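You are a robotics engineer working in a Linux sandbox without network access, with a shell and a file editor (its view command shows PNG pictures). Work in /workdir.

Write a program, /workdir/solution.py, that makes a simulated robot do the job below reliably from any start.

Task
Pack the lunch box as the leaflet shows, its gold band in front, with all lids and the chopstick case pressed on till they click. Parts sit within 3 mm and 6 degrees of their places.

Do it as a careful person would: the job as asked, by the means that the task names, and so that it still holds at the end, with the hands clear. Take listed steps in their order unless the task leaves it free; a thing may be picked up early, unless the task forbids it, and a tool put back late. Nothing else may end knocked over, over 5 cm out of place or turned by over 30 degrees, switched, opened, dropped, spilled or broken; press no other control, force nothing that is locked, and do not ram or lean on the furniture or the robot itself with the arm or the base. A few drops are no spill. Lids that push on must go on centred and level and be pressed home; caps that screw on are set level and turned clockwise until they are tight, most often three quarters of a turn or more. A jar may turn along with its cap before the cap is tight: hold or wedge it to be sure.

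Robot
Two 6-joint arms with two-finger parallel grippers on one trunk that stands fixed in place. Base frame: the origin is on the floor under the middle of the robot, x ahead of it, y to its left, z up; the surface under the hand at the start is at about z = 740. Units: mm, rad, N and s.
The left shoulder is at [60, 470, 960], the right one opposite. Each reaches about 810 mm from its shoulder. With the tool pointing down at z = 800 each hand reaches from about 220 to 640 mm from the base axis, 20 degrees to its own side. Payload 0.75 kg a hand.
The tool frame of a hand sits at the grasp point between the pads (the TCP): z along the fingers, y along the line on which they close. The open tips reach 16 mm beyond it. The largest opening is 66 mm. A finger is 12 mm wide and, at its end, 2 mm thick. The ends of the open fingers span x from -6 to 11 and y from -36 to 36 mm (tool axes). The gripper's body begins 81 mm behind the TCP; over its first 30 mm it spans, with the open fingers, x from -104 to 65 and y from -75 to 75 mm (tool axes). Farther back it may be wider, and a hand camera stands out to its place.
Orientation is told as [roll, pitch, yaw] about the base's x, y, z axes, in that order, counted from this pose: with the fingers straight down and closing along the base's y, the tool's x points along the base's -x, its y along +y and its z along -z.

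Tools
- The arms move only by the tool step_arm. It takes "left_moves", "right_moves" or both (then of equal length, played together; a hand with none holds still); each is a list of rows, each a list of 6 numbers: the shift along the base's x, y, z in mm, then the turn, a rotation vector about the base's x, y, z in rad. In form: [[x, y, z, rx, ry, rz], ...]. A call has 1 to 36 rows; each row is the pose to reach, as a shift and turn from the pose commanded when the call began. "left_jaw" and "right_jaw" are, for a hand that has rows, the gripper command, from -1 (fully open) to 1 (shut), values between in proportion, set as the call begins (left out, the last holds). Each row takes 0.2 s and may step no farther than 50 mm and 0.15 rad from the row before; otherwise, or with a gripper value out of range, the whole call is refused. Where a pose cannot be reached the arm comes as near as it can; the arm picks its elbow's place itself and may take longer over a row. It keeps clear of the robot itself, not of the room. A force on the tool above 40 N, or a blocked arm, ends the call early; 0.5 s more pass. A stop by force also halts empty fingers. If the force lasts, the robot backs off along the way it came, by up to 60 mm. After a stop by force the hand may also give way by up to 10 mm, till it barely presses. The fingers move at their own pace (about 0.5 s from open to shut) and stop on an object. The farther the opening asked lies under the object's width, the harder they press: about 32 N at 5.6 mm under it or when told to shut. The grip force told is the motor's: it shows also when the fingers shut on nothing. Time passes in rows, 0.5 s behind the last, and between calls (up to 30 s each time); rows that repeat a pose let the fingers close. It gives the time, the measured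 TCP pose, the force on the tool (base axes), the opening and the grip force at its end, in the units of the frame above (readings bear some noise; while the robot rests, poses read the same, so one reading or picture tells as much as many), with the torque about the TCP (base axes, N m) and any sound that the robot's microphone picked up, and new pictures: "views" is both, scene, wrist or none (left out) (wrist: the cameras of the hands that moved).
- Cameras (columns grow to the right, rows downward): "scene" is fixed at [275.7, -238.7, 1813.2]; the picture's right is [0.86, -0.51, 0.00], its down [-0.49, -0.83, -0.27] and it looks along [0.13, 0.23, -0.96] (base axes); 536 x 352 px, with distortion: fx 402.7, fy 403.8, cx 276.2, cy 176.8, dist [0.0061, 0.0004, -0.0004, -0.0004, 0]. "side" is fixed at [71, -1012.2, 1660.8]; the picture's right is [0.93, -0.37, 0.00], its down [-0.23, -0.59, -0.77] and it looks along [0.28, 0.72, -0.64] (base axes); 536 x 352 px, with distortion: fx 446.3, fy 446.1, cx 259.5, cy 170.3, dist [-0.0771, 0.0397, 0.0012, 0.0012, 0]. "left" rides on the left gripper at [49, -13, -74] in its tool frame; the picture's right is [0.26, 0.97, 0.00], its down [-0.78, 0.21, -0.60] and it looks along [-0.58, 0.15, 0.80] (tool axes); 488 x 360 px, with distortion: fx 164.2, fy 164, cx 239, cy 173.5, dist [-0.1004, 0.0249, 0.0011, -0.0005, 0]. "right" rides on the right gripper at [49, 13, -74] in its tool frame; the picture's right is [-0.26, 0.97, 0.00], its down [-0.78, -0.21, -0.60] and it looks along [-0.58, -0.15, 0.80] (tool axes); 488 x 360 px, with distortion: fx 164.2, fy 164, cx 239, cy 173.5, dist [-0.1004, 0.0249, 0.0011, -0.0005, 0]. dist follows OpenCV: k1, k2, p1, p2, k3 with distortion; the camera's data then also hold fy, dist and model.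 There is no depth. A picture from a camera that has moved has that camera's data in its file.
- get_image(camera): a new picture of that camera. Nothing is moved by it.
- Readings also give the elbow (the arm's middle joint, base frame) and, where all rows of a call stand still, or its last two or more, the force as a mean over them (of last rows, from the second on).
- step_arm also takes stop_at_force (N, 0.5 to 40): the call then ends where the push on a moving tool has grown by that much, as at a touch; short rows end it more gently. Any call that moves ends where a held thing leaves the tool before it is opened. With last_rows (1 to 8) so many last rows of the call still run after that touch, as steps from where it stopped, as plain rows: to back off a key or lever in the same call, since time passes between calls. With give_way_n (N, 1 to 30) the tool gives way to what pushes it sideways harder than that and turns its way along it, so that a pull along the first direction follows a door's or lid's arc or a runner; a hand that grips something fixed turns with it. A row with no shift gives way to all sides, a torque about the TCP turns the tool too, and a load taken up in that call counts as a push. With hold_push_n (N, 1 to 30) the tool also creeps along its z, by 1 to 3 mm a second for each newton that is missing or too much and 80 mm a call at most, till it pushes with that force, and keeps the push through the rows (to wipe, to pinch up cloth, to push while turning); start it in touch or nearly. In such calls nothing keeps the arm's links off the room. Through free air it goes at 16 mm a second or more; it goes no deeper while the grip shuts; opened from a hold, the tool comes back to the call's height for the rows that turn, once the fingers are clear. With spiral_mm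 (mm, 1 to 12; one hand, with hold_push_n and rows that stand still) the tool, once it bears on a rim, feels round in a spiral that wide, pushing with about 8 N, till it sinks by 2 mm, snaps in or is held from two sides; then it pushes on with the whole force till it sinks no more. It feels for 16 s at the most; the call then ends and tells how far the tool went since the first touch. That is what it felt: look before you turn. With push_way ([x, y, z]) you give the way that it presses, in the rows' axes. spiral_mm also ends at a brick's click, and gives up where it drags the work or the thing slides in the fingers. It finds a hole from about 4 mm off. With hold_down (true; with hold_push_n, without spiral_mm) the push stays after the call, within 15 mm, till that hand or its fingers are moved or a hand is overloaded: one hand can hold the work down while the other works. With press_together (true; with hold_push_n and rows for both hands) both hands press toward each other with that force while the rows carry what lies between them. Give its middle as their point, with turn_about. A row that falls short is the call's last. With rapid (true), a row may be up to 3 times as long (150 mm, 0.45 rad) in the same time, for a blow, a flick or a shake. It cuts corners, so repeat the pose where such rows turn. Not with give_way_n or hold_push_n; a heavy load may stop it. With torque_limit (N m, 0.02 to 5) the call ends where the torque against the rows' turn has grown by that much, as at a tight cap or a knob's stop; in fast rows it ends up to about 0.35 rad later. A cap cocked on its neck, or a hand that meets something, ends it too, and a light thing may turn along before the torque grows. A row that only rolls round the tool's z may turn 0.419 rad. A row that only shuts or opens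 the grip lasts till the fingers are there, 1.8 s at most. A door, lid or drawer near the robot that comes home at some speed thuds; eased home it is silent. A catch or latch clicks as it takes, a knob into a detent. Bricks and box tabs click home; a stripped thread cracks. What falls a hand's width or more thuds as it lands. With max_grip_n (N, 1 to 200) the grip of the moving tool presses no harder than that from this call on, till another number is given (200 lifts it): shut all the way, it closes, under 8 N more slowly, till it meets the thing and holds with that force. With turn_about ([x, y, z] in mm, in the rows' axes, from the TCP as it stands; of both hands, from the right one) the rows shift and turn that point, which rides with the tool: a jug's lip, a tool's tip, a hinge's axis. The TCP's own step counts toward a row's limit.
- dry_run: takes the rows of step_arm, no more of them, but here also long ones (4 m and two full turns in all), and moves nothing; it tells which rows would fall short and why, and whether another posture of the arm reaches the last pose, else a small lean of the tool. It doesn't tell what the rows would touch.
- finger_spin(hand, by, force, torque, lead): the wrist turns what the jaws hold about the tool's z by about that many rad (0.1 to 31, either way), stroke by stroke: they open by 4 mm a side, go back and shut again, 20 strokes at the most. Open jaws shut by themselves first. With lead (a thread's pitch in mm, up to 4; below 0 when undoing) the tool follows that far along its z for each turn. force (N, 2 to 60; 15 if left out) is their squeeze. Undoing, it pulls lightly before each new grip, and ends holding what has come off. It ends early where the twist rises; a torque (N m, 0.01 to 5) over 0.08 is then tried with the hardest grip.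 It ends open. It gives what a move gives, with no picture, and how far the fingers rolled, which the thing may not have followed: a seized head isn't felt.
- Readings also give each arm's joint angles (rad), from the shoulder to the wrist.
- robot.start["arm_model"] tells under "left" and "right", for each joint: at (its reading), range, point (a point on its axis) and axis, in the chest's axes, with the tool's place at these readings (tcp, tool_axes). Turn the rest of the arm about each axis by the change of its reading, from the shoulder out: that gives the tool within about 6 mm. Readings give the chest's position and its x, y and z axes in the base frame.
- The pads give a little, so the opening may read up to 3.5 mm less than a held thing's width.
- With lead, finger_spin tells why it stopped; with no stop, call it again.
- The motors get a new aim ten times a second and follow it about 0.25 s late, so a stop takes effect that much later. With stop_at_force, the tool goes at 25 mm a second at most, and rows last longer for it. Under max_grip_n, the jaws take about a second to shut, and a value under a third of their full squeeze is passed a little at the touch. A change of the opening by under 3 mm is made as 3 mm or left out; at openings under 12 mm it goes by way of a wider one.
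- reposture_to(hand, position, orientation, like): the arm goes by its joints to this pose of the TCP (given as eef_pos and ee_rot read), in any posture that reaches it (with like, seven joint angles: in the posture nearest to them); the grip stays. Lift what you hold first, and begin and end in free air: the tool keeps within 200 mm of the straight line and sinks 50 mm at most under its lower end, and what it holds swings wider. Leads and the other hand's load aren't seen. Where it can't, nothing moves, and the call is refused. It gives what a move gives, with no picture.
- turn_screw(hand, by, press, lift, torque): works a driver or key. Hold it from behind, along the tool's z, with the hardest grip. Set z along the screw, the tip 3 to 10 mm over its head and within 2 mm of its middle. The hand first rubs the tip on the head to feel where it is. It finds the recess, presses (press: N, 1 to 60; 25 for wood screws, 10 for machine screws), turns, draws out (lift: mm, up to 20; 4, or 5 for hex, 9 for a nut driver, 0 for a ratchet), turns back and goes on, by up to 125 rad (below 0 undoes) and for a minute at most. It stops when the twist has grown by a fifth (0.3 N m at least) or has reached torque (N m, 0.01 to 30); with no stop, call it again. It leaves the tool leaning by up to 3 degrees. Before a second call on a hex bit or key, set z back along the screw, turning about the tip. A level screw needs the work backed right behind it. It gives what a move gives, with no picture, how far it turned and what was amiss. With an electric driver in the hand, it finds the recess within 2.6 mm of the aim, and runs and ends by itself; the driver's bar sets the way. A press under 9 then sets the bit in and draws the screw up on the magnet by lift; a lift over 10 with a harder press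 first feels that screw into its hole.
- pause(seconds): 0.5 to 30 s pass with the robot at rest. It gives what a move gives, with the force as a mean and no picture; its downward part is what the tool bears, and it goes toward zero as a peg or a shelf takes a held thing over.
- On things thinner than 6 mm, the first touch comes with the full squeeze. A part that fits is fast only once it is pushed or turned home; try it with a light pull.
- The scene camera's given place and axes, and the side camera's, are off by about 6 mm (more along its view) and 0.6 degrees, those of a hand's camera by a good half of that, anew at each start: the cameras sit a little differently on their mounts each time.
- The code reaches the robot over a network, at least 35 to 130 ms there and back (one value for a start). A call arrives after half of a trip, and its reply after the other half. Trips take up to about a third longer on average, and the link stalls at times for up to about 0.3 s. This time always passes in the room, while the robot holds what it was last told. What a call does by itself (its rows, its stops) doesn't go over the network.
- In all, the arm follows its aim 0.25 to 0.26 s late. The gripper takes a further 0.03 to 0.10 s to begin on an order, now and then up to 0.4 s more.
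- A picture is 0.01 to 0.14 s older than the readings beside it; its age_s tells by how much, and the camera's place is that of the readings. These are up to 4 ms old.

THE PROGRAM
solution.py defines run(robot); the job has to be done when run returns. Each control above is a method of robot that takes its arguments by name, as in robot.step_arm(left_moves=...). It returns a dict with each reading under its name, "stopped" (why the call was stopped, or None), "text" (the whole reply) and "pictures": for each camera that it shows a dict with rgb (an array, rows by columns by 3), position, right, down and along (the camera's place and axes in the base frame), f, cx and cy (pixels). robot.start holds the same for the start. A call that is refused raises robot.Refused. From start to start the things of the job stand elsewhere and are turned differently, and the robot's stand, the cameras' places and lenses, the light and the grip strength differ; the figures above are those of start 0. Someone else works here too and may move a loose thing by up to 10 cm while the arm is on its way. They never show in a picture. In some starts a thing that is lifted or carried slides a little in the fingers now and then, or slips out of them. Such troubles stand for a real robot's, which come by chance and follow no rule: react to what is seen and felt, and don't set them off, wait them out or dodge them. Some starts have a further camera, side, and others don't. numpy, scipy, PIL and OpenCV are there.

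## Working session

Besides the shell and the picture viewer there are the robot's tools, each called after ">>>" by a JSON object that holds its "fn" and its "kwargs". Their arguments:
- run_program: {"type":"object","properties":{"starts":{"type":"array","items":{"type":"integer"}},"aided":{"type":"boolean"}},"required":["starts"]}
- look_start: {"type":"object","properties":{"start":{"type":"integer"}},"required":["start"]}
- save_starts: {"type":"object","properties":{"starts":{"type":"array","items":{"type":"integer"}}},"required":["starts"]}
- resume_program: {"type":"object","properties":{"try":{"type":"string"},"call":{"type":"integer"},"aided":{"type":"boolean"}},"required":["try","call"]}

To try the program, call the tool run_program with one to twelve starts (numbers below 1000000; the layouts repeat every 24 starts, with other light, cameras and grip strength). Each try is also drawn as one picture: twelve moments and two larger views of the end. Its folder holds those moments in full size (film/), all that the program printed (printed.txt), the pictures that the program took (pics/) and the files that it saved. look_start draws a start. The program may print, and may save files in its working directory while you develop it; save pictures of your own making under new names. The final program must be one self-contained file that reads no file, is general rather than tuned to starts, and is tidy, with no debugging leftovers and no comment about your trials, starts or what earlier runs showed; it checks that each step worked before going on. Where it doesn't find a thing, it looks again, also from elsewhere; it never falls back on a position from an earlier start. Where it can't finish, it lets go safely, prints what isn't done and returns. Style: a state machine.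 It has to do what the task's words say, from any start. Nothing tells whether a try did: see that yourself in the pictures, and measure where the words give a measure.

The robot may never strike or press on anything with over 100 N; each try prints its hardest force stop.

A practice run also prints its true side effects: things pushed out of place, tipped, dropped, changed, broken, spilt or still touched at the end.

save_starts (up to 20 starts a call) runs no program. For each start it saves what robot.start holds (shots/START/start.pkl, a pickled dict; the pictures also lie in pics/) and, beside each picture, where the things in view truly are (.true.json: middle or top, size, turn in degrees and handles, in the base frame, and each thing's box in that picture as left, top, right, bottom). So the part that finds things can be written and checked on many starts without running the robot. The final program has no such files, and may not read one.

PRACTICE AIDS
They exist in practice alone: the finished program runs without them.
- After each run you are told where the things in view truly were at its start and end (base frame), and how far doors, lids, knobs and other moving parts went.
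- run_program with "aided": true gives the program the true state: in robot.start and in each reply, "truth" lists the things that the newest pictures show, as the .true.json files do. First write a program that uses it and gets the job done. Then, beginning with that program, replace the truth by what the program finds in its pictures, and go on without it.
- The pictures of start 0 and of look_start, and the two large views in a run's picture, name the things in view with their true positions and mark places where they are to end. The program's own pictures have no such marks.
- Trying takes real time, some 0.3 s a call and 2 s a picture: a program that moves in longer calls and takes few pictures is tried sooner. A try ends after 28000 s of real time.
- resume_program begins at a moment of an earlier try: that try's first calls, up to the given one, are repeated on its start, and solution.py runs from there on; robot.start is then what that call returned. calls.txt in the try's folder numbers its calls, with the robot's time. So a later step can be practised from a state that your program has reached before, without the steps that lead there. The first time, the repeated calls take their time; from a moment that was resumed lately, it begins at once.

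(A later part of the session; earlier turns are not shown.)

```bash
cd /workdir; ls; ls src tmp; wc -l src/*; cat src/build.sh
```

```text
__pycache__
core.py
dev.py
harness.py
kin.py
pics
runs
shots
solution.py
src
start0
tmp
src:
a_base.py
b_arm.py
build.sh
c_view.py
d_box.py
e_parts.py
f_scene.py
g_plan.py
h_job.py

tmp:
a.png
b.png
c.png
c8.npy
d.png
dims.py
e1.pkl
e1.py
e2.pkl
e2.py
e3.py
e3b.py
e3c.py
e4.py
e5.py
e6.py
e7.py
e_008_start33_left.png
e_008_start33_right.png
e_008_start9_left.png
e_008_start9_right.png
f5.py
fing.py
fitleaf.py
geo.py
j1.py
j2.py
jl.py
leaf.py
m0.png
m1.png
m1.py
m2.png
mont.py
pan2.png
pan3.png
pan4.png
pan6.png
pan7.png
pan8.png
pl.py
rep.py
sim.py
stack.py
sysid.py
t1.py
t10.py
t11.py
t12.py
t13.py
t2.py
t3.pkl
t3.py
t4.py
t5.py
t6.py
t7.py
t8.py
t9.py
tab.py
vis.py
   92 src/a_base.py
  193 src/b_arm.py
    2 src/build.sh
  262 src/c_view.py
  191 src/d_box.py
  137 src/e_parts.py
  137 src/f_scene.py
  193 src/g_plan.py
  282 src/h_job.py
 1489 total
#!/bin/sh
cd /workdir/src; cat [a-z]_*.py > ../core.py
```

```bash
cd /workdir; cat src/a_base.py src/b_arm.py
```

```text
"""Pack the lunch box as its leaflet shows.

The hand cameras first calibrate both arms against the box rim and the fingertips.  A state machine then
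brings the box within reach of both arms and works through the leaflet, measuring each part just before it
is taken and again after it is put down.  Units are mm, rad and N; a pose is a pair (position, rotation).
"""
import itertools
from dataclasses import dataclass, field

import cv2
import numpy as np
from scipy.ndimage import map_coordinates
from scipy.optimize import least_squares
from scipy.spatial.transform import Rotation

TABLE = 740.0
UP = np.array([0.0, 0.0, 1.0])


class Failed(Exception):
    """A step could not be done; the message tells what is left undone."""


# ---------------------------------------------------------------- geometry

def turn(vector):
    """Rotation matrix of a rotation vector."""
    return cv2.Rodrigues(np.array(vector, float))[0]


def turn_of(matrix):
    """Rotation vector of a rotation matrix."""
    return Rotation.from_matrix(matrix).as_rotvec()


def rot_z(angle):
    c, s = np.cos(angle), np.sin(angle)
    return np.array([[c, -s, 0.0], [s, c, 0.0], [0.0, 0.0, 1.0]])


def rot_y(angle):
    c, s = np.cos(angle), np.sin(angle)
    return np.array([[c, 0.0, s], [0.0, 1.0, 0.0], [-s, 0.0, c]])


def wrap(angle, period=2 * np.pi):
    return (angle + period / 2) % period - period / 2


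def length(vector):
    return float(np.linalg.norm(vector))


def flat_pose(x, y, z, yaw=0.0):
    return np.array([x, y, z], float), rot_z(yaw)


def yaw_of(pose):
    return float(np.arctan2(pose[1][1, 0], pose[1][0, 0]))


def compose(a, b):
    return a[0] + a[1] @ b[0], a[1] @ b[1]


def inverse(a):
    return -a[1].T @ a[0], a[1].T


def apply(pose, points):
    return pose[0] + np.asarray(points, float) @ pose[1].T


def nudged(pose, step):
    """The pose shifted by step[:3] and turned about its own origin by step[3:], in the outer axes."""
    return pose[0] + step[:3], turn(step[3:]) @ pose[1]


def difference(a, b):
    """The step that nudges pose b into pose a."""
    return np.r_[a[0] - b[0], turn_of(a[1] @ b[1].T)]


def raised(pose, height):
    return pose[0] + height * UP, pose[1]


def hand_turn(yaw, lean=0.0):
    """Fingers down with the camera's side toward yaw; lean tips the hand over toward the camera's side."""
    return rot_z(yaw) @ rot_y(lean) @ np.diag([1.0, -1.0, -1.0])


# ---------------------------------------------------------------- the arms

UPPER_ARM = np.array([59.5, 0.0, 300.0])
FOREARM, HAND = 300.0, 200.0
ELBOW_OFFSET = np.arctan2(UPPER_ARM[0], UPPER_ARM[2])
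MOST_REACH = 596.0                                  # shoulder to wrist, short of a straight elbow
JOINT_LOW = np.array([-2.9, -1.0, 0.3, -1.5, 0.25, -2.95])
JOINT_HIGH = np.array([2.9, 1.205, 2.6, 1.5, 2.15, 2.95])
OPEN = 66.0
TIP = np.array([2.5, 0.0, 16.0])                    # middle between the fingertips, tool axes
HAND_BODY = np.array(list(itertools.product((-104.0, 65.0), (-96.0, 96.0), (-81.0, -150.0))))
TRUNK_FRONT, TRUNK_TOP = 145.0, 980.0


def forward(shoulder, q):
    swing = rot_z(q[0])
    fore = swing @ rot_y(q[1] + q[2])
    tool = fore @ rot_z(q[3]) @ rot_y(q[4]) @ rot_z(q[5])
    return shoulder + swing @ rot_y(q[1]) @ UPPER_ARM + FOREARM * fore[:, 2] + HAND * tool[:, 2], tool


def backward(shoulder, pose):
    """Joint angles (elbow up) for a tool pose."""
    wrist = pose[0] - HAND * pose[1][:, 2] - shoulder
    upper = length(UPPER_ARM)
    bend = np.arccos(np.clip((wrist @ wrist - upper ** 2 - FOREARM ** 2) / (2 * upper * FOREARM), -1, 1))
    swing = np.arctan2(wrist[1], wrist[0])
    lift = (np.arctan2(np.hypot(wrist[0], wrist[1]), wrist[2]) - ELBOW_OFFSET
            - np.arctan2(FOREARM * np.sin(bend), upper + FOREARM * np.cos(bend)))
    m = (rot_z(swing) @ rot_y(lift + bend + ELBOW_OFFSET)).T @ pose[1]
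    return np.array([swing, lift, bend + ELBOW_OFFSET, np.arctan2(m[1, 2], m[0, 2]),
                     np.arccos(np.clip(m[2, 2], -1, 1)), np.arctan2(m[2, 1], -m[2, 0])])


class Arm:
    """One arm, moved by true poses: it makes up for its encoders' offsets and for its joints' friction."""

    def __init__(self, robot, side):
        self.robot, self.side = robot, side
        self.sign = 1 if side == "left" else -1
        self.shoulder = np.array([60.0, 470.0 * self.sign, 960.0])
        self.base = self.shoulder, np.eye(3)        # where the shoulder truly is
        self.offset = np.zeros(6)                   # true joint angles less the read ones
        self.way = np.ones(6)                       # the way that each joint last moved
        self.trim = np.zeros((2, 6))                # learnt lag of each joint, going back and going forth
        self.tint = np.ones(3)                      # its camera's colour cast
        self.sounds = []
        self.read(robot.start)
        self.command = forward(self.shoulder, self.q)
        picture = robot.start["pictures"][side]
        self.mount = compose(inverse(self.command), camera_pose(picture))

    def read(self, reply):
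        self.reply = reply
        tool = Rotation.from_euler("xyz", reply[self.side + "_ee_rot"]).as_matrix() @ np.diag([-1.0, 1.0, -1.0])
        self.q = backward(self.shoulder, (np.array(reply[self.side + "_eef_pos"], float), tool))
        self.width = reply[self.side + "_gripper_width"]
        self.force = np.array(reply[self.side + "_force"], float)

    @property
    def pose(self):
        return self.pose_at(self.q)

    def pose_at(self, q):
        """Where the tool truly is at these readings."""
        return compose(self.base, forward(0.0, q + self.offset))

    def joints(self, pose):
        """The readings at which the tool truly has this pose."""
        return backward(0.0, compose(inverse(self.base), pose)) - self.offset

    def margin(self, pose):
        """How well the pose lies within reach, roughly in mm; below zero it is out of reach."""
        room = MOST_REACH - length(pose[0] - HAND * pose[1][:, 2] - self.base[0])
        q = self.joints(pose)
        body = apply(forward(self.shoulder, q), HAND_BODY)
        trunk = np.maximum(body[:, 0] - TRUNK_FRONT, body[:, 2] - TRUNK_TOP).min()
        return min(room, trunk, 400 * (q - JOINT_LOW).min(), 400 * (JOINT_HIGH - q).min())

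    def jacobian(self, q, point):
        """Step of a point that rides with the tool, and the tool's turn, for each radian of each joint."""
        def at(angles):
            return compose(self.pose_at(angles), (point, np.eye(3)))
        return np.array([difference(at(q + 1e-4 * e), at(q)) for e in np.eye(6)]).T / 1e-4

    def lag(self, q, way):
        """How far the command has to lead joints that move this way."""
        pose = forward(self.shoulder, q)
        radius = length((pose[0] - HAND * pose[1][:, 2] - self.shoulder)[:2])
        back = np.array([-0.003, -radius * 7e-5, -0.011, -0.0015, -0.0025, -0.0025])
        forth = np.array([0.003, -0.003, -0.002, 0.0015, 0.0025, 0.0025])
        return np.where(way > 0, forth + self.trim[1], back + self.trim[0])

    def send(self, commands, **options):
        """Play commanded joint angles, one row each, split up where a row would be too long."""
        poses, last = [], self.command
        for q in commands:
            pose = forward(self.shoulder, q)
            step = difference(pose, last)
            parts = int(max(length(step[:3]) / 48, length(step[3:]) / 0.14)) + 1
            poses += [nudged(last, step * (i + 1) / parts) for i in range(parts)]
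            last = pose
        while poses:
            count = len(poses) if len(poses) <= 36 else 18
            batch, poses = poses[:count], poses[count:]
            rows = [difference(pose, self.command).tolist() for pose in batch]
            self.command = batch[-1]
            self.read(self.robot.step_arm(**{self.side + "_moves": rows}, **options))
            if self.reply["stopped"] or any("out of reach" in key for key in self.reply):
                self.restart()
                return False
        return True

    def restart(self):
        """Make the commanded pose known again, where the arm stands."""
        self.command = forward(self.shoulder, self.q + self.lag(self.q, np.ones(6)))
        angles = Rotation.from_matrix(self.command[1] @ np.diag([-1.0, 1.0, -1.0])).as_euler("xyz")
        self.read(self.robot.reposture_to(hand=self.side, position=self.command[0].tolist(),
                                          orientation=angles.tolist()))

    def follow(self, goals, free=True, **options):
        """Lead the joints through these readings.  In free air, what they then lack trims the lag."""
        command, last = backward(self.shoulder, self.command), self.q
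        moved, commands = np.zeros(6, bool), []
        for q in goals:
            moving = abs(q - last) > 0.001
            self.way = np.where(moving, np.sign(q - last), self.way)
            command = np.where(moving | moved, q + self.lag(q, self.way), command)
            moved |= moving
            last = np.where(moving, q, last)
            commands.append(command)
        done = self.send(commands, **options)
        if free and done:
            joints = np.flatnonzero(moved)
            self.trim[(self.way[joints] > 0).astype(int), joints] += 0.4 * np.clip(goals[-1] - self.q, -0.01, 0.01)[joints]
        return done

    def line(self, start, end, pace):
        """Readings along a straight line, pace mm a row; the wrist's roll goes the way that its joint allows."""
        a, b = self.joints(start), self.joints(end)
        roll = b[5] - a[5]
        step = difference((end[0], end[1] @ rot_z(-roll)), start)
        rows = int(max(length(step[:3]), 280 * length(step[3:]), 200 * abs(roll)) / pace) + 1
        path = []
        for share in np.arange(1, rows + 1) / rows:
            position, tool = nudged(start, step * share)
            path.append(self.joints((position, tool @ rot_z(roll * share))))
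        return path

    def move(self, *poses, pace=30.0, free=True, **options):
        """Go through these poses on straight lines."""
        stops = (self.pose,) + poses
        return self.follow([q for a, b in zip(stops, poses) for q in self.line(a, b, pace)], free, **options)

    def settle(self, pose, point=TIP, within=(0.6, 2.0, 0.012), tries=8):
        """Correct in free air till a point of the tool is where it lies in this pose (across, in height, in turn)."""
        goal = compose(pose, (point, np.eye(3)))
        scale = np.array([within[0], within[0], within[1], within[2], within[2], within[2]])
        for attempt in range(tries + 1):
            error = difference(goal, compose(self.pose, (point, np.eye(3)))) / scale
            if max(length(error[:2]), abs(error[2:]).max()) < 1:
                return True
            if attempt < tries:
                weighted = self.jacobian(self.q, point) / scale[:, None]
                reluctance = np.array([20.0, 30.0 if abs(error[2]) > 0.8 else 500.0, 40.0, 20.0, 20.0, 20.0])
                step = np.linalg.solve(weighted.T @ weighted + np.diag(reluctance ** 2), weighted.T @ error)
                self.follow([self.q + step])
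        return False

    def sink(self, pose, depth, step=1.5, lead=2.5):
        """Go down from a pose, by depth at most, till the tool stays lead mm behind; tells whether it was stopped so."""
        slack = self.pose[0][2] - pose[0][2]
        for down in np.arange(step, depth + step / 2, step):
            goal = raised(pose, -down)
            done = self.follow([self.joints(goal)], free=False)
            behind = self.pose[0][2] - goal[0][2]
            say('  sink', round(down, 1), round(behind, 1), self.force, self.reply.get('sound', '')) #dbg
            slack = min(slack, behind)
            if not done or behind - slack > lead:
                return True
        return False

    def grip(self, width, force=200.0, rows=3):
        """Set the opening, or shut with width 0, and wait for the fingers."""
        jaw = float(np.clip(1 - width / 33.0, -1, 1))
        self.send([backward(self.shoulder, self.command)] * rows, max_grip_n=force, **{self.side + "_jaw": jaw})

    def look(self):
        """A picture from this hand, at rest."""
        self.read(self.robot.pause(seconds=0.5))
        return View(self.robot.get_image(camera=self.side)["pictures"][self.side], self)
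```

```bash
cd /workdir; cat src/c_view.py src/d_box.py
```

```text
# ---------------------------------------------------------------- pictures

# A finger's outline as the camera sees it, and corners of its hull; y counts from the pad.
FINGER_OUTLINE = np.array([[-24.1, 5.85, -45.0], [-2.2, -0.1, 16.0], [7.9, 0.1, 16.0], [15.2, 17.55, -22.0]])
FINGER_HULLS = (np.vstack([FINGER_OUTLINE, [[-27, 6, -58], [-27, 26, -58], [0, 7, -75]]]),
                np.array([[15, 3, -22], [15, 17.5, -22], [24, 23, -40], [32, 27, -54], [32, 6, -54], [24, 27, -72],
                          [-14, 6, -75], [-27, 26, -58]]))


def camera_pose(picture):
    axes = np.array([picture["right"], picture["down"], picture["along"]], float).T
    return np.array(picture["position"], float), Rotation.from_matrix(axes).as_matrix()


def sample(image, pixels):
    return map_coordinates(image, [pixels[..., 1], pixels[..., 0]], order=1, mode="nearest")


class View:
    """A hand camera's picture with the arm's readings, so that it follows each new calibration."""

    def __init__(self, picture, arm):
        self.arm, self.q, self.width = arm, arm.q, arm.width
        self.rgb = np.asarray(picture["rgb"], np.float32)
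        self.focal = np.array([picture["f"], picture.get("fy", picture["f"])])
        self.centre = np.array([picture["cx"], picture["cy"]]) - 0.5
        self.distortion = np.array(picture.get("dist", np.zeros(5)), float)
        self.features = {}
        self.update()

    def update(self):
        self.tool = self.arm.pose_at(self.q)
        self.camera = compose(self.tool, self.arm.mount)
        self.hidden = np.zeros(self.rgb.shape[:2], np.float32)
        for side, hull in itertools.product((1, -1), FINGER_HULLS):
            self.hide(apply(self.tool, (hull + [0, self.width / 2, 0]) * [1, side, 1]))
        self.hidden[-40:] = 1

    def hide(self, corners, margin=3):
        """Leave out the part of the picture that a convex body with these corners covers."""
        local = (corners - self.camera[0]) @ self.camera[1]
        hull = cv2.convexHull((local[:, :2] / np.maximum(local[:, 2:], 2.0)).astype(np.float32))[:, 0]
        rim = (hull[:, None] + np.linspace(0, 1, 40)[:, None] * (np.roll(hull, -1, 0) - hull)[:, None]).reshape(-1, 2)
        polygon = self.pixels(np.c_[rim, np.ones(len(rim))]).round().astype(np.int32)
        cv2.fillPoly(self.hidden, [polygon], 1.0)
        cv2.polylines(self.hidden, [polygon], True, 1.0, 2 * margin)

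    def project(self, points):
        return self.pixels((points - self.camera[0]) @ self.camera[1])

    def pixels(self, local):
        depth = np.maximum(local[..., 2], np.hypot(local[..., 0], local[..., 1]) / 2.6 + 1e-6)
        x, y = local[..., 0] / depth, local[..., 1] / depth
        k1, k2, p1, p2, k3 = self.distortion
        r2 = x * x + y * y
        gain = 1 + r2 * (k1 + r2 * (k2 + r2 * k3))
        return np.stack([x * gain + 2 * p1 * x * y + p2 * (r2 + 2 * x * x),
                         y * gain + p1 * (r2 + 2 * y * y) + 2 * p2 * x * y], -1) * self.focal + self.centre

    def shows(self, pixels, hidden=None):
        height, width = self.hidden.shape
        inside = (pixels > 1).all(-1) & (pixels[..., 0] < width - 2) & (pixels[..., 1] < height - 2)
        return inside & (sample(self.hidden if hidden is None else hidden, pixels) == 0)

    def darkness(self):
        return -cv2.GaussianBlur(self.rgb.mean(2), (0, 0), 0.6) / 120

    def colours(self):
        """Red, green and blue, with the table at about one in each."""
        if "colours" not in self.features:
            rgb = cv2.GaussianBlur(self.rgb, (0, 0), 0.6) / self.arm.tint
            pale = (np.ptp(rgb, axis=2) < 0.15 * rgb.mean(2)) & (self.hidden == 0)
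            level = np.clip(np.percentile(np.r_[rgb[pale].mean(1), 150.0], 80), 130.0, 220.0)
            self.features["colours"] = np.moveaxis(rgb / level, 2, 0).astype(np.float32)
        return self.features["colours"]

    def hues(self):
        """Logarithms of red over green and of blue over green."""
        red, green, blue = self.colours() + 0.025
        return np.log(red / green), np.log(blue / green)


def polyline(corners, outward, spacing=5.0, trim=2.0):
    """Points along straight edges, with their directions and a way out of the body for each."""
    rows = []
    for (a, b), out in zip(corners, outward):
        a, b = np.array(a, float), np.array(b, float)
        size = length(b - a)
        for t in np.linspace(trim, size - trim, max(2, int(size / spacing))):
            rows.append([a + (b - a) * t / size, (b - a) / size, out])
    return np.array(rows, float).reshape(-1, 3, 3)


def block_outline(low, high, eye, feet=True, spacing=5.0):
    """The silhouette of a block between two corners, seen from eye; without feet, its top edges alone."""
    low, high = np.array(low, float), np.array(high, float)
    edges, outward = [], []
    for axis, (s, t) in itertools.product(range(3), itertools.product((-1, 1), repeat=2)):
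        u, v = (axis + 1) % 3, (axis + 2) % 3
        out = np.zeros(3)
        out[u], out[v] = s, t
        a, b = np.where(out > 0, high, low), np.where(out < 0, low, high)
        if (s * (eye[u] - a[u]) > 0) != (t * (eye[v] - a[v]) > 0) and (feet or out[2] > 0):
            edges.append((a, b))
            outward.append(out)
    return polyline(edges, outward, spacing)


def hull_outline(corners, eye, spacing=2.5):
    """The silhouette of a convex body with these corners, seen from eye."""
    middle = corners.mean(0)
    along = (middle - eye) / length(middle - eye)
    right = np.cross(along, np.eye(3)[abs(along).argmin()])
    rays = corners - eye
    flat = rays @ np.array([right, np.cross(along, right)]).T / (rays @ along)[:, None]
    starts = corners[cv2.convexHull(flat.astype(np.float32), returnPoints=False)[:, 0]]
    edges = np.roll(starts, -1, 0) - starts
    sizes = np.linalg.norm(np.cross(edges, along), axis=1)
    ends = np.cumsum(sizes)
    ticks = np.arange(spacing / 2, ends[-1], spacing)
    which = np.searchsorted(ends, ticks)
    points = starts[which] + edges[which] * (1 - (ends[which] - ticks) / sizes[which])[:, None]
    return np.stack([points, edges[which] / sizes[which, None], (points - middle) / 10], 1)


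def lathe(*profile):
    """Corners of a body of revolution, from (radius, height) pairs."""
    angles = np.linspace(0, 2 * np.pi, 60, endpoint=False)
    return np.array([[radius * np.cos(a), radius * np.sin(a), height] for radius, height in profile for a in angles])


def block(size, foot=0.0):
    """Corners of a block that stands on its frame's origin, or on a foot of this height."""
    return np.array(list(itertools.product((-size[0] / 2, size[0] / 2), (-size[1] / 2, size[1] / 2), (foot, size[2]))))


@dataclass
class Fit:
    pose: tuple
    information: np.ndarray     # about a step of the pose
    support: float              # share of the outline in view that lies on an edge
    count: int                  # points that do


def find_edges(view, image, pose, outline, reach, least, hidden=None, ridge=False):
    """For each point of an outline, the nearby place where the image falls most steeply on the way out, or peaks."""
    points = apply(pose, outline[:, 0])
    pixels = view.project(points)
    along = view.project(points + 0.5 * outline[:, 1] @ pose[1].T) - pixels
    normals = along[:, ::-1] * [1, -1] / (np.linalg.norm(along, axis=1, keepdims=True) + 1e-9)
    out = view.project(points + 0.5 * outline[:, 2] @ pose[1].T) - pixels
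    normals *= np.sign((out * normals).sum(1))[:, None]
    steps = np.arange(-reach - 1, reach + 1.01, 0.5)
    probes = pixels[:, None] + steps[:, None] * normals[:, None]
    profile, shown = sample(image, probes), view.shows(probes, hidden)
    fall = (profile[:, 1:-1] if ridge else profile[:, :-2] - profile[:, 2:]) * (shown[:, :-2] & shown[:, 2:])
    best = np.clip((fall * (1 - 0.4 * abs(steps[1:-1]) / reach)).argmax(1), 1, fall.shape[1] - 2)
    before, peak, after = (fall[np.arange(len(best)), best + k] for k in (-1, 0, 1))
    shift = steps[1:-1][best] + np.clip(0.25 * (before - after) / np.minimum(before - 2 * peak + after, -1e-6), -.5, .5)
    found = (peak > least) & (before > 0) & (after > 0)
    return outline[found, 0], normals[found], (pixels + shift[:, None] * normals)[found], int(shown[:, len(steps) // 2].sum())


def fit_outline(sights, outline, pose, spread, reaches=(8, 4, 2.5), least=0.08, roughness=0.4, **options):
    """Move a body's pose till its outline lies on the edges in these (view, image) pairs.

    outline(eye) gives it in the body's axes.  spread is how far the given pose may be off, along and about
    the base's axes.  reaches are the widths searched, in pixels; roughness is how far true edges stray.
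    """
    guess, prior = pose, np.diag(1 / np.square(spread))
    information, errors, shown = np.zeros((6, 6)), np.zeros(0), 0
    for reach in reaches:
        edges = [(view,) + find_edges(view, image, pose, outline(apply(inverse(pose), view.camera[0])), reach, least, **options)
                 for view, image in sights]
        shown = sum(edge[4] for edge in edges)

        def misses(trial):
            return np.concatenate([((view.project(apply(trial, points)) - targets) * normals).sum(1)
                                   for view, points, normals, targets, _ in edges])
        errors = misses(pose)
        slope = np.array([(misses(nudged(pose, 1e-4 * e)) - errors) / 1e-4 for e in np.eye(6)]).T
        for width in np.geomspace(reach, max(roughness, reach / 6), 6):
            weights = 1 / (1 + (errors / (2 * width)) ** 2) ** 2 / (2 * max(roughness, width / 3)) ** 2
            information = slope.T @ (slope * weights[:, None])
            pull = slope.T @ (weights * errors) + prior @ difference(pose, guess)
            pose = nudged(pose, -np.linalg.solve(information + prior, pull))
            errors = misses(pose)
    count = int((abs(errors) < 2 * roughness).sum())
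    return Fit(pose, information, count / max(shown, 1), count)


def finger_outline(width):
    edges, outward = [], []
    for side in (1, -1):
        corners = (FINGER_OUTLINE + [0, width / 2, 0]) * [1, side, 1]
        edges += zip(corners[:-1], corners[1:])
        outward += [[-1, -side, 0], [0, -side, 1], [1, side, 1]]
    return polyline(edges, outward, spacing=2.5)


def fit_mount(views):
    """How the camera sits on the hand, from the open fingers against the brightest of many backgrounds."""
    view = views[0]
    image = np.percentile([v.darkness() for v in views], 15, axis=0).astype(np.float32)
    outline = finger_outline(view.width)
    fit = fit_outline([(view, image)], lambda eye: outline, view.tool, [4] * 3 + [0.003] * 3, (20, 12, 6, 3, 2),
                      least=0.04, roughness=0.25, hidden=np.zeros_like(image))
    if fit.support < 0.5:
        raise Failed("the fingers are not seen by their camera, so nothing is packed")
    return compose(inverse(fit.pose), view.camera)


def grid_points(low, high, cell, height):
    """Points of a level grid: rows along x, columns along y."""
    x, y = np.meshgrid(np.arange(low[0], high[0], cell), np.arange(low[1], high[1], cell), indexing="ij")
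    return np.stack([x, y, np.full_like(x, height, float)], -1)


def mosaic(views, feature, points, steepest=0.95):
    """A feature's mean at these points over the views that show them from steeply enough above, and where any does."""
    total, weights = np.zeros(points.shape[:2], np.float32), np.zeros(points.shape[:2], np.float32)
    for view in views:
        pixels = view.project(points).astype(np.float32)
        rays = points - view.camera[0]
        distance = np.linalg.norm(rays, axis=-1)
        weight = (view.shows(pixels) & (-rays[..., 2] > np.cos(steepest) * distance)) * (-rays[..., 2] / distance) ** 4
        total += weight * cv2.remap(feature(view), pixels[..., 0], pixels[..., 1], cv2.INTER_LINEAR)
        weights += weight
    return total / (weights + 1e-9), weights > 0


def search(views, feature, size, height, low, high, round_shape=False, gap=5.0, cell=3.0, steepest=0.95):
    """Level places where a rectangle or disc of this size is high in a feature and its surround low.

    Gives (contrast, pose) pairs, the best first.
    """
    points = grid_points(low, high, cell, height)
    values, shown = mosaic(views, feature, points, steepest)
    shown = shown.astype(np.float32)
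    border = 8.0 + 0.06 * min(size)
    half = int((np.hypot(*size) / 2 + gap + border) / cell) + 1
    offsets = np.stack(np.meshgrid(*[np.arange(-half, half + 1) * cell] * 2, indexing="ij"), -1)
    turns = [0.0] if round_shape else np.arange(0, np.pi, np.pi / (18 if size[0] < 3 * size[1] else 45))
    scores = []
    for yaw in turns:
        local = abs(offsets @ rot_z(yaw)[:2, :2])
        beyond = np.linalg.norm(local, axis=-1) - size[0] / 2 if round_shape else (local - np.array(size) / 2).max(-1)
        means, enough = [], True
        for zone, least in ((beyond <= -min(gap, min(size) / 8), 0.55), ((beyond > gap) & (beyond < gap + border), 0.45)):
            kernel = (zone / zone.sum()).astype(np.float32)
            share = cv2.filter2D(shown, -1, kernel, borderType=cv2.BORDER_CONSTANT)
            means.append(cv2.filter2D(values, -1, kernel, borderType=cv2.BORDER_CONSTANT) / (share + 0.05))
            enough = enough & (share > least)
        scores.append(np.where(enough, means[0] - means[1], -1.0))
    best, which = np.max(scores, 0), np.argmax(scores, 0)
    found = []
    while best.max() > 0.1 and len(found) < 8:
        spot = np.unravel_index(best.argmax(), best.shape)
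        pose = points[spot], rot_z(turns[which[spot]])
        found.append((float(best[spot]), pose))
        best[(abs((points - pose[0]) @ pose[1])[..., :2] < np.array(size) / 2 + 22).all(-1)] = -1
    return found
# ---------------------------------------------------------------- the box, and calibration against it

BOX = np.array([228.0, 173.0, 54.0])                # its frame: on the table, x to the right, the band at -y
RIM = BOX - [0.9, 0.9, 0.0]                         # as its rounded edges show it
WALL = 4.0                                          # thickness of its walls and floor
WORK_LOW, WORK_HIGH = np.array([130.0, -640.0]), np.array([820.0, 520.0])
GAZE = np.array([-0.15, 0.0, 1.0])                  # tool axes: toward the middle of what the fingers leave free


def box_outline(eye):
    """The rim where it borders on what lies behind, but for the stretch over the gold band."""
    outline = block_outline(RIM * [-0.5, -0.5, 0], RIM * [0.5, 0.5, 1], eye, feet=False)
    if abs(eye[1]) > BOX[1] / 2 - 15:
        outline = outline[(outline[:, 2, 1] * eye[1] <= 0) | (abs(outline[:, 0, 0]) > 68)]
    return outline


def blackness(view):
    grey = -view.darkness()
    return np.clip((np.percentile(grey[view.hidden == 0], 80) * 0.62 - grey) / 0.25, 0, 1).astype(np.float32)


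def search_box(view, low=WORK_LOW + [100, 150], high=WORK_HIGH):
    found = search([view], blackness, BOX[:2], TABLE + BOX[2] / 2, low, high, gap=22.0, cell=5.0, steepest=1.1)
    if found and found[0][0] > 0.45:
        return flat_pose(*found[0][1][0][:2], TABLE, yaw_of(found[0][1]))
    return None


def fit_box(view, pose, spread, reaches=(8, 4, 2.5)):
    image = view.darkness()
    if reaches[0] > 8:
        pose = fit_outline([(view, cv2.GaussianBlur(blackness(view), (0, 0), 1))], box_outline, pose, spread,
                           reaches[:-2], roughness=1.0).pose
        reaches = reaches[-2:]
    return fit_outline([(view, image)], box_outline, pose, spread, reaches, roughness=0.3)


def aimed(arm, eye, target, yaw):
    """The tool pose that puts the camera at eye and has it gaze at target, the camera's side toward yaw."""
    tool = hand_turn(yaw)
    gaze, wanted = tool @ GAZE / length(GAZE), (target - eye) / length(target - eye)
    axis = np.cross(gaze, wanted)
    tool = turn(axis / (length(axis) + 1e-9) * np.arccos(np.clip(gaze @ wanted, -1, 1))) @ tool
    return eye - tool @ arm.mount[0], tool


def view_pose(arm, target, height, back=0.0, aside=0.0, roll=0.0):
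    """A pose for looking at target from this height over the table, drawn toward the shoulder till it is in reach."""
    toward = np.r_[arm.shoulder[:2] - target[:2], 0.0]
    toward /= length(toward)
    for extra in np.arange(0.0, 400.0, 10.0):
        eye = np.r_[target[:2], TABLE + height] + (back + extra) * toward + aside * np.cross(UP, toward)
        pose = aimed(arm, eye, target, np.arctan2(toward[1], toward[0]) + roll)
        if arm.margin(pose) > 10:
            return pose
    return None


def calibrate(arms, mounts, sightings, box):
    """Fit the arms' joint offsets, their cameras' mounts and the box's place to (view, fit) pairs of the box."""
    terms = []
    for view, fit in sightings:
        slack = view.arm.jacobian(view.q, apply(inverse(view.tool), fit.pose[0])) * [1, 1, 1, 2.5, 1.5, 2.5] * 1e-3
        weight = fit.information @ np.linalg.inv(np.eye(6) + slack @ slack.T @ fit.information)
        values, vectors = np.linalg.eigh((weight + weight.T) / 2)
        terms.append((view.arm, view.q, compose(inverse(view.camera), fit.pose),
                      (vectors * np.sqrt(np.maximum(values, 0))).T))
    spread = np.array([5, 5, 4, 0.003, 0.003, 0.012,                # the shoulder's pose
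                       0, 0.008, 0.01, 0.06, 0.06, 0.06,            # the joints' offsets
                       0.4, 0.3, 0.5, 0.003, 0.003, 0.002])         # the camera's mount, about the fingertips

    def install(x):
        for arm, mount, part in zip(arms, mounts, x[:-3].reshape(len(arms), -1) * spread):
            arm.base = nudged((arm.shoulder, np.eye(3)), part[:6])
            arm.offset = part[6:12]
            arm.mount = compose(nudged((TIP, np.eye(3)), part[12:]), (mount[0] - TIP, mount[1]))
        return nudged(box, np.array([x[-3], x[-2], 0, 0, 0, x[-1] / 100]))

    def misses(x):
        place = install(x)
        errors = [root @ difference(compose(compose(arm.pose_at(q), arm.mount), seen), place)
                  for arm, q, seen, root in terms]
        return np.concatenate([e / (1 + e @ e / 12) ** 0.35 for e in errors] + [x[:-3]])

    return install(least_squares(misses, np.zeros(len(arms) * len(spread) + 3), x_scale="jac", max_nfev=25).x)


def rest_pose(arm):
    return np.array([270.0, 400.0 * arm.sign, 1010.0]), hand_turn(np.pi)


def travel(arm, pose, height=900.0, pace=40.0):
    """Go to a pose with the tool at least at this height on the way, round what is out of reach."""
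    here = arm.pose
    start, end = (raised(p, max(height - p[0][2], 0.0)) for p in (here, pose))
    stops = [start, end]
    if min(arm.margin(arm.pose_at(q)) for q in arm.line(start, end, pace)) < 0:
        hub = np.array([330.0, 250.0 * arm.sign, max(height, 900.0)])
        stops[1:1] = [(hub, start[1]), (hub, end[1])]
    arm.move(*stops, pose, pace=pace)


def find_box(arms):
    """Where the box roughly is, by the cameras of hands that are not yet calibrated."""
    for y, x in itertools.product((0.0, -150.0, 150.0), (520.0, 400.0)):
        for arm in arms:
            travel(arm, view_pose(arm, np.array([x, y, TABLE]), 420.0, back=220.0))
            box = search_box(arm.look())
            travel(arm, rest_pose(arm))
            if box is not None:
                return box
    raise Failed("the lunch box is not found, so nothing is packed")


def aligned(pose, like):
    """The box's pose, turned end for end if that makes it agree with another."""
    return compose(pose, flat_pose(0, 0, 0, np.pi)) if pose[1][:, 0] @ like[1][:, 0] < 0 else pose


def tint_of(views):
    """The camera's colour cast, from the bright and pale things that it shows."""
    rgb = np.concatenate([view.rgb[view.hidden == 0][::7] for view in views])
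    grey = rgb.mean(1)
    chosen = (grey > 110) & (rgb.max(1) < 245) & (np.ptp(rgb, axis=1) < 0.3 * grey) & (rgb[:, 1] < rgb[:, ::2].mean(1) * 1.07)
    return np.median(rgb[chosen] / grey[chosen, None], 0)


def level(arm, box):
    """Touch the box's floor with the fingertips, and so correct the height of the arm."""
    spots = [apply(box, [x, y, WALL]) for x in (-55, 55) for y in (-30, 30)]
    spot = min(spots, key=lambda point: length(point - arm.shoulder))
    toward = arm.shoulder - spot
    turns = [hand_turn(np.arctan2(toward[1], toward[0]), lean) for lean in np.arange(0, 0.45, 0.05)]
    pose = next((pose for pose in ((spot - tool @ TIP, tool) for tool in turns) if arm.margin(raised(pose, 70)) > 3), None)
    if pose is not None:
        arm.grip(0)
        travel(arm, raised(pose, 8))
        arm.sink(raised(pose, 8), 16)
        gap = apply(arm.pose, TIP + [[5, 0, 0], [-5, 0, 0]])[:, 2].min() - spot[2]
        say('level', arm.side, round(gap, 2), np.round(np.degrees(np.arccos(-pose[1][2, 2])))) #dbg
        if abs(gap) < 6:
            arm.base = raised(arm.base, -gap)
        travel(arm, rest_pose(arm))
        arm.grip(OPEN)


def calibrate_arms(arms):
    """Look at the box from all round with each hand, and calibrate.  Gives the box's pose and the views."""
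    box = find_box(arms)
    sightings = []
    for arm in arms:
        views = []
        for height, back, aside, roll in ((390, 60, 0, 0.0), (330, 40, 70, 0.9), (300, 0, 0, 1.7), (370, 0, -50, 2.5),
                                          (330, 230, -60, 0.7), (400, 280, 60, -0.6), (270, 80, -40, -0.2),
                                          (340, 40, -80, -1.0), (290, 0, 20, -1.7), (380, 60, 50, -2.5)):
            travel(arm, view_pose(arm, box[0] + 40 * UP, height, back, aside, roll))
            views.append(arm.look())
        travel(arm, rest_pose(arm))
        arm.tint = tint_of(views)
        sightings += views
    return solve_calibration(arms, sightings, box), sightings


def solve_calibration(arms, views, box):
    """Calibrate from these views of the box, leaving out those whose rim does not fit."""
    fingers = [fit_mount([view for view in views if view.arm is arm]) for arm in arms]
    for stage in range(3):
        if stage == 0:
            for arm, mount in zip(arms, fingers):
                arm.mount = mount
        sightings = []
        for view in views:
            view.update()
            if stage == 0:
                guess = search_box(view, box[0][:2] - 260, box[0][:2] + 260)
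                if guess is None:
                    continue
                fit = fit_box(view, aligned(guess, box), [15, 15, 8, 0.06, 0.06, 0.1], (16, 10, 6, 4, 2.5))
            else:
                fit = fit_box(view, box, [5, 5, 4, 0.02, 0.02, 0.02])
            if fit.support > 0.75 and fit.count > 40:
                sightings.append((view, fit))
        if any(sum(view.arm is arm for view, _ in sightings) < 4 for arm in arms):
            raise Failed("the arms cannot be calibrated on the box, so nothing is packed")
        box = calibrate(arms, fingers, sightings, box)
    for view in views:
        view.update()
    return box
```

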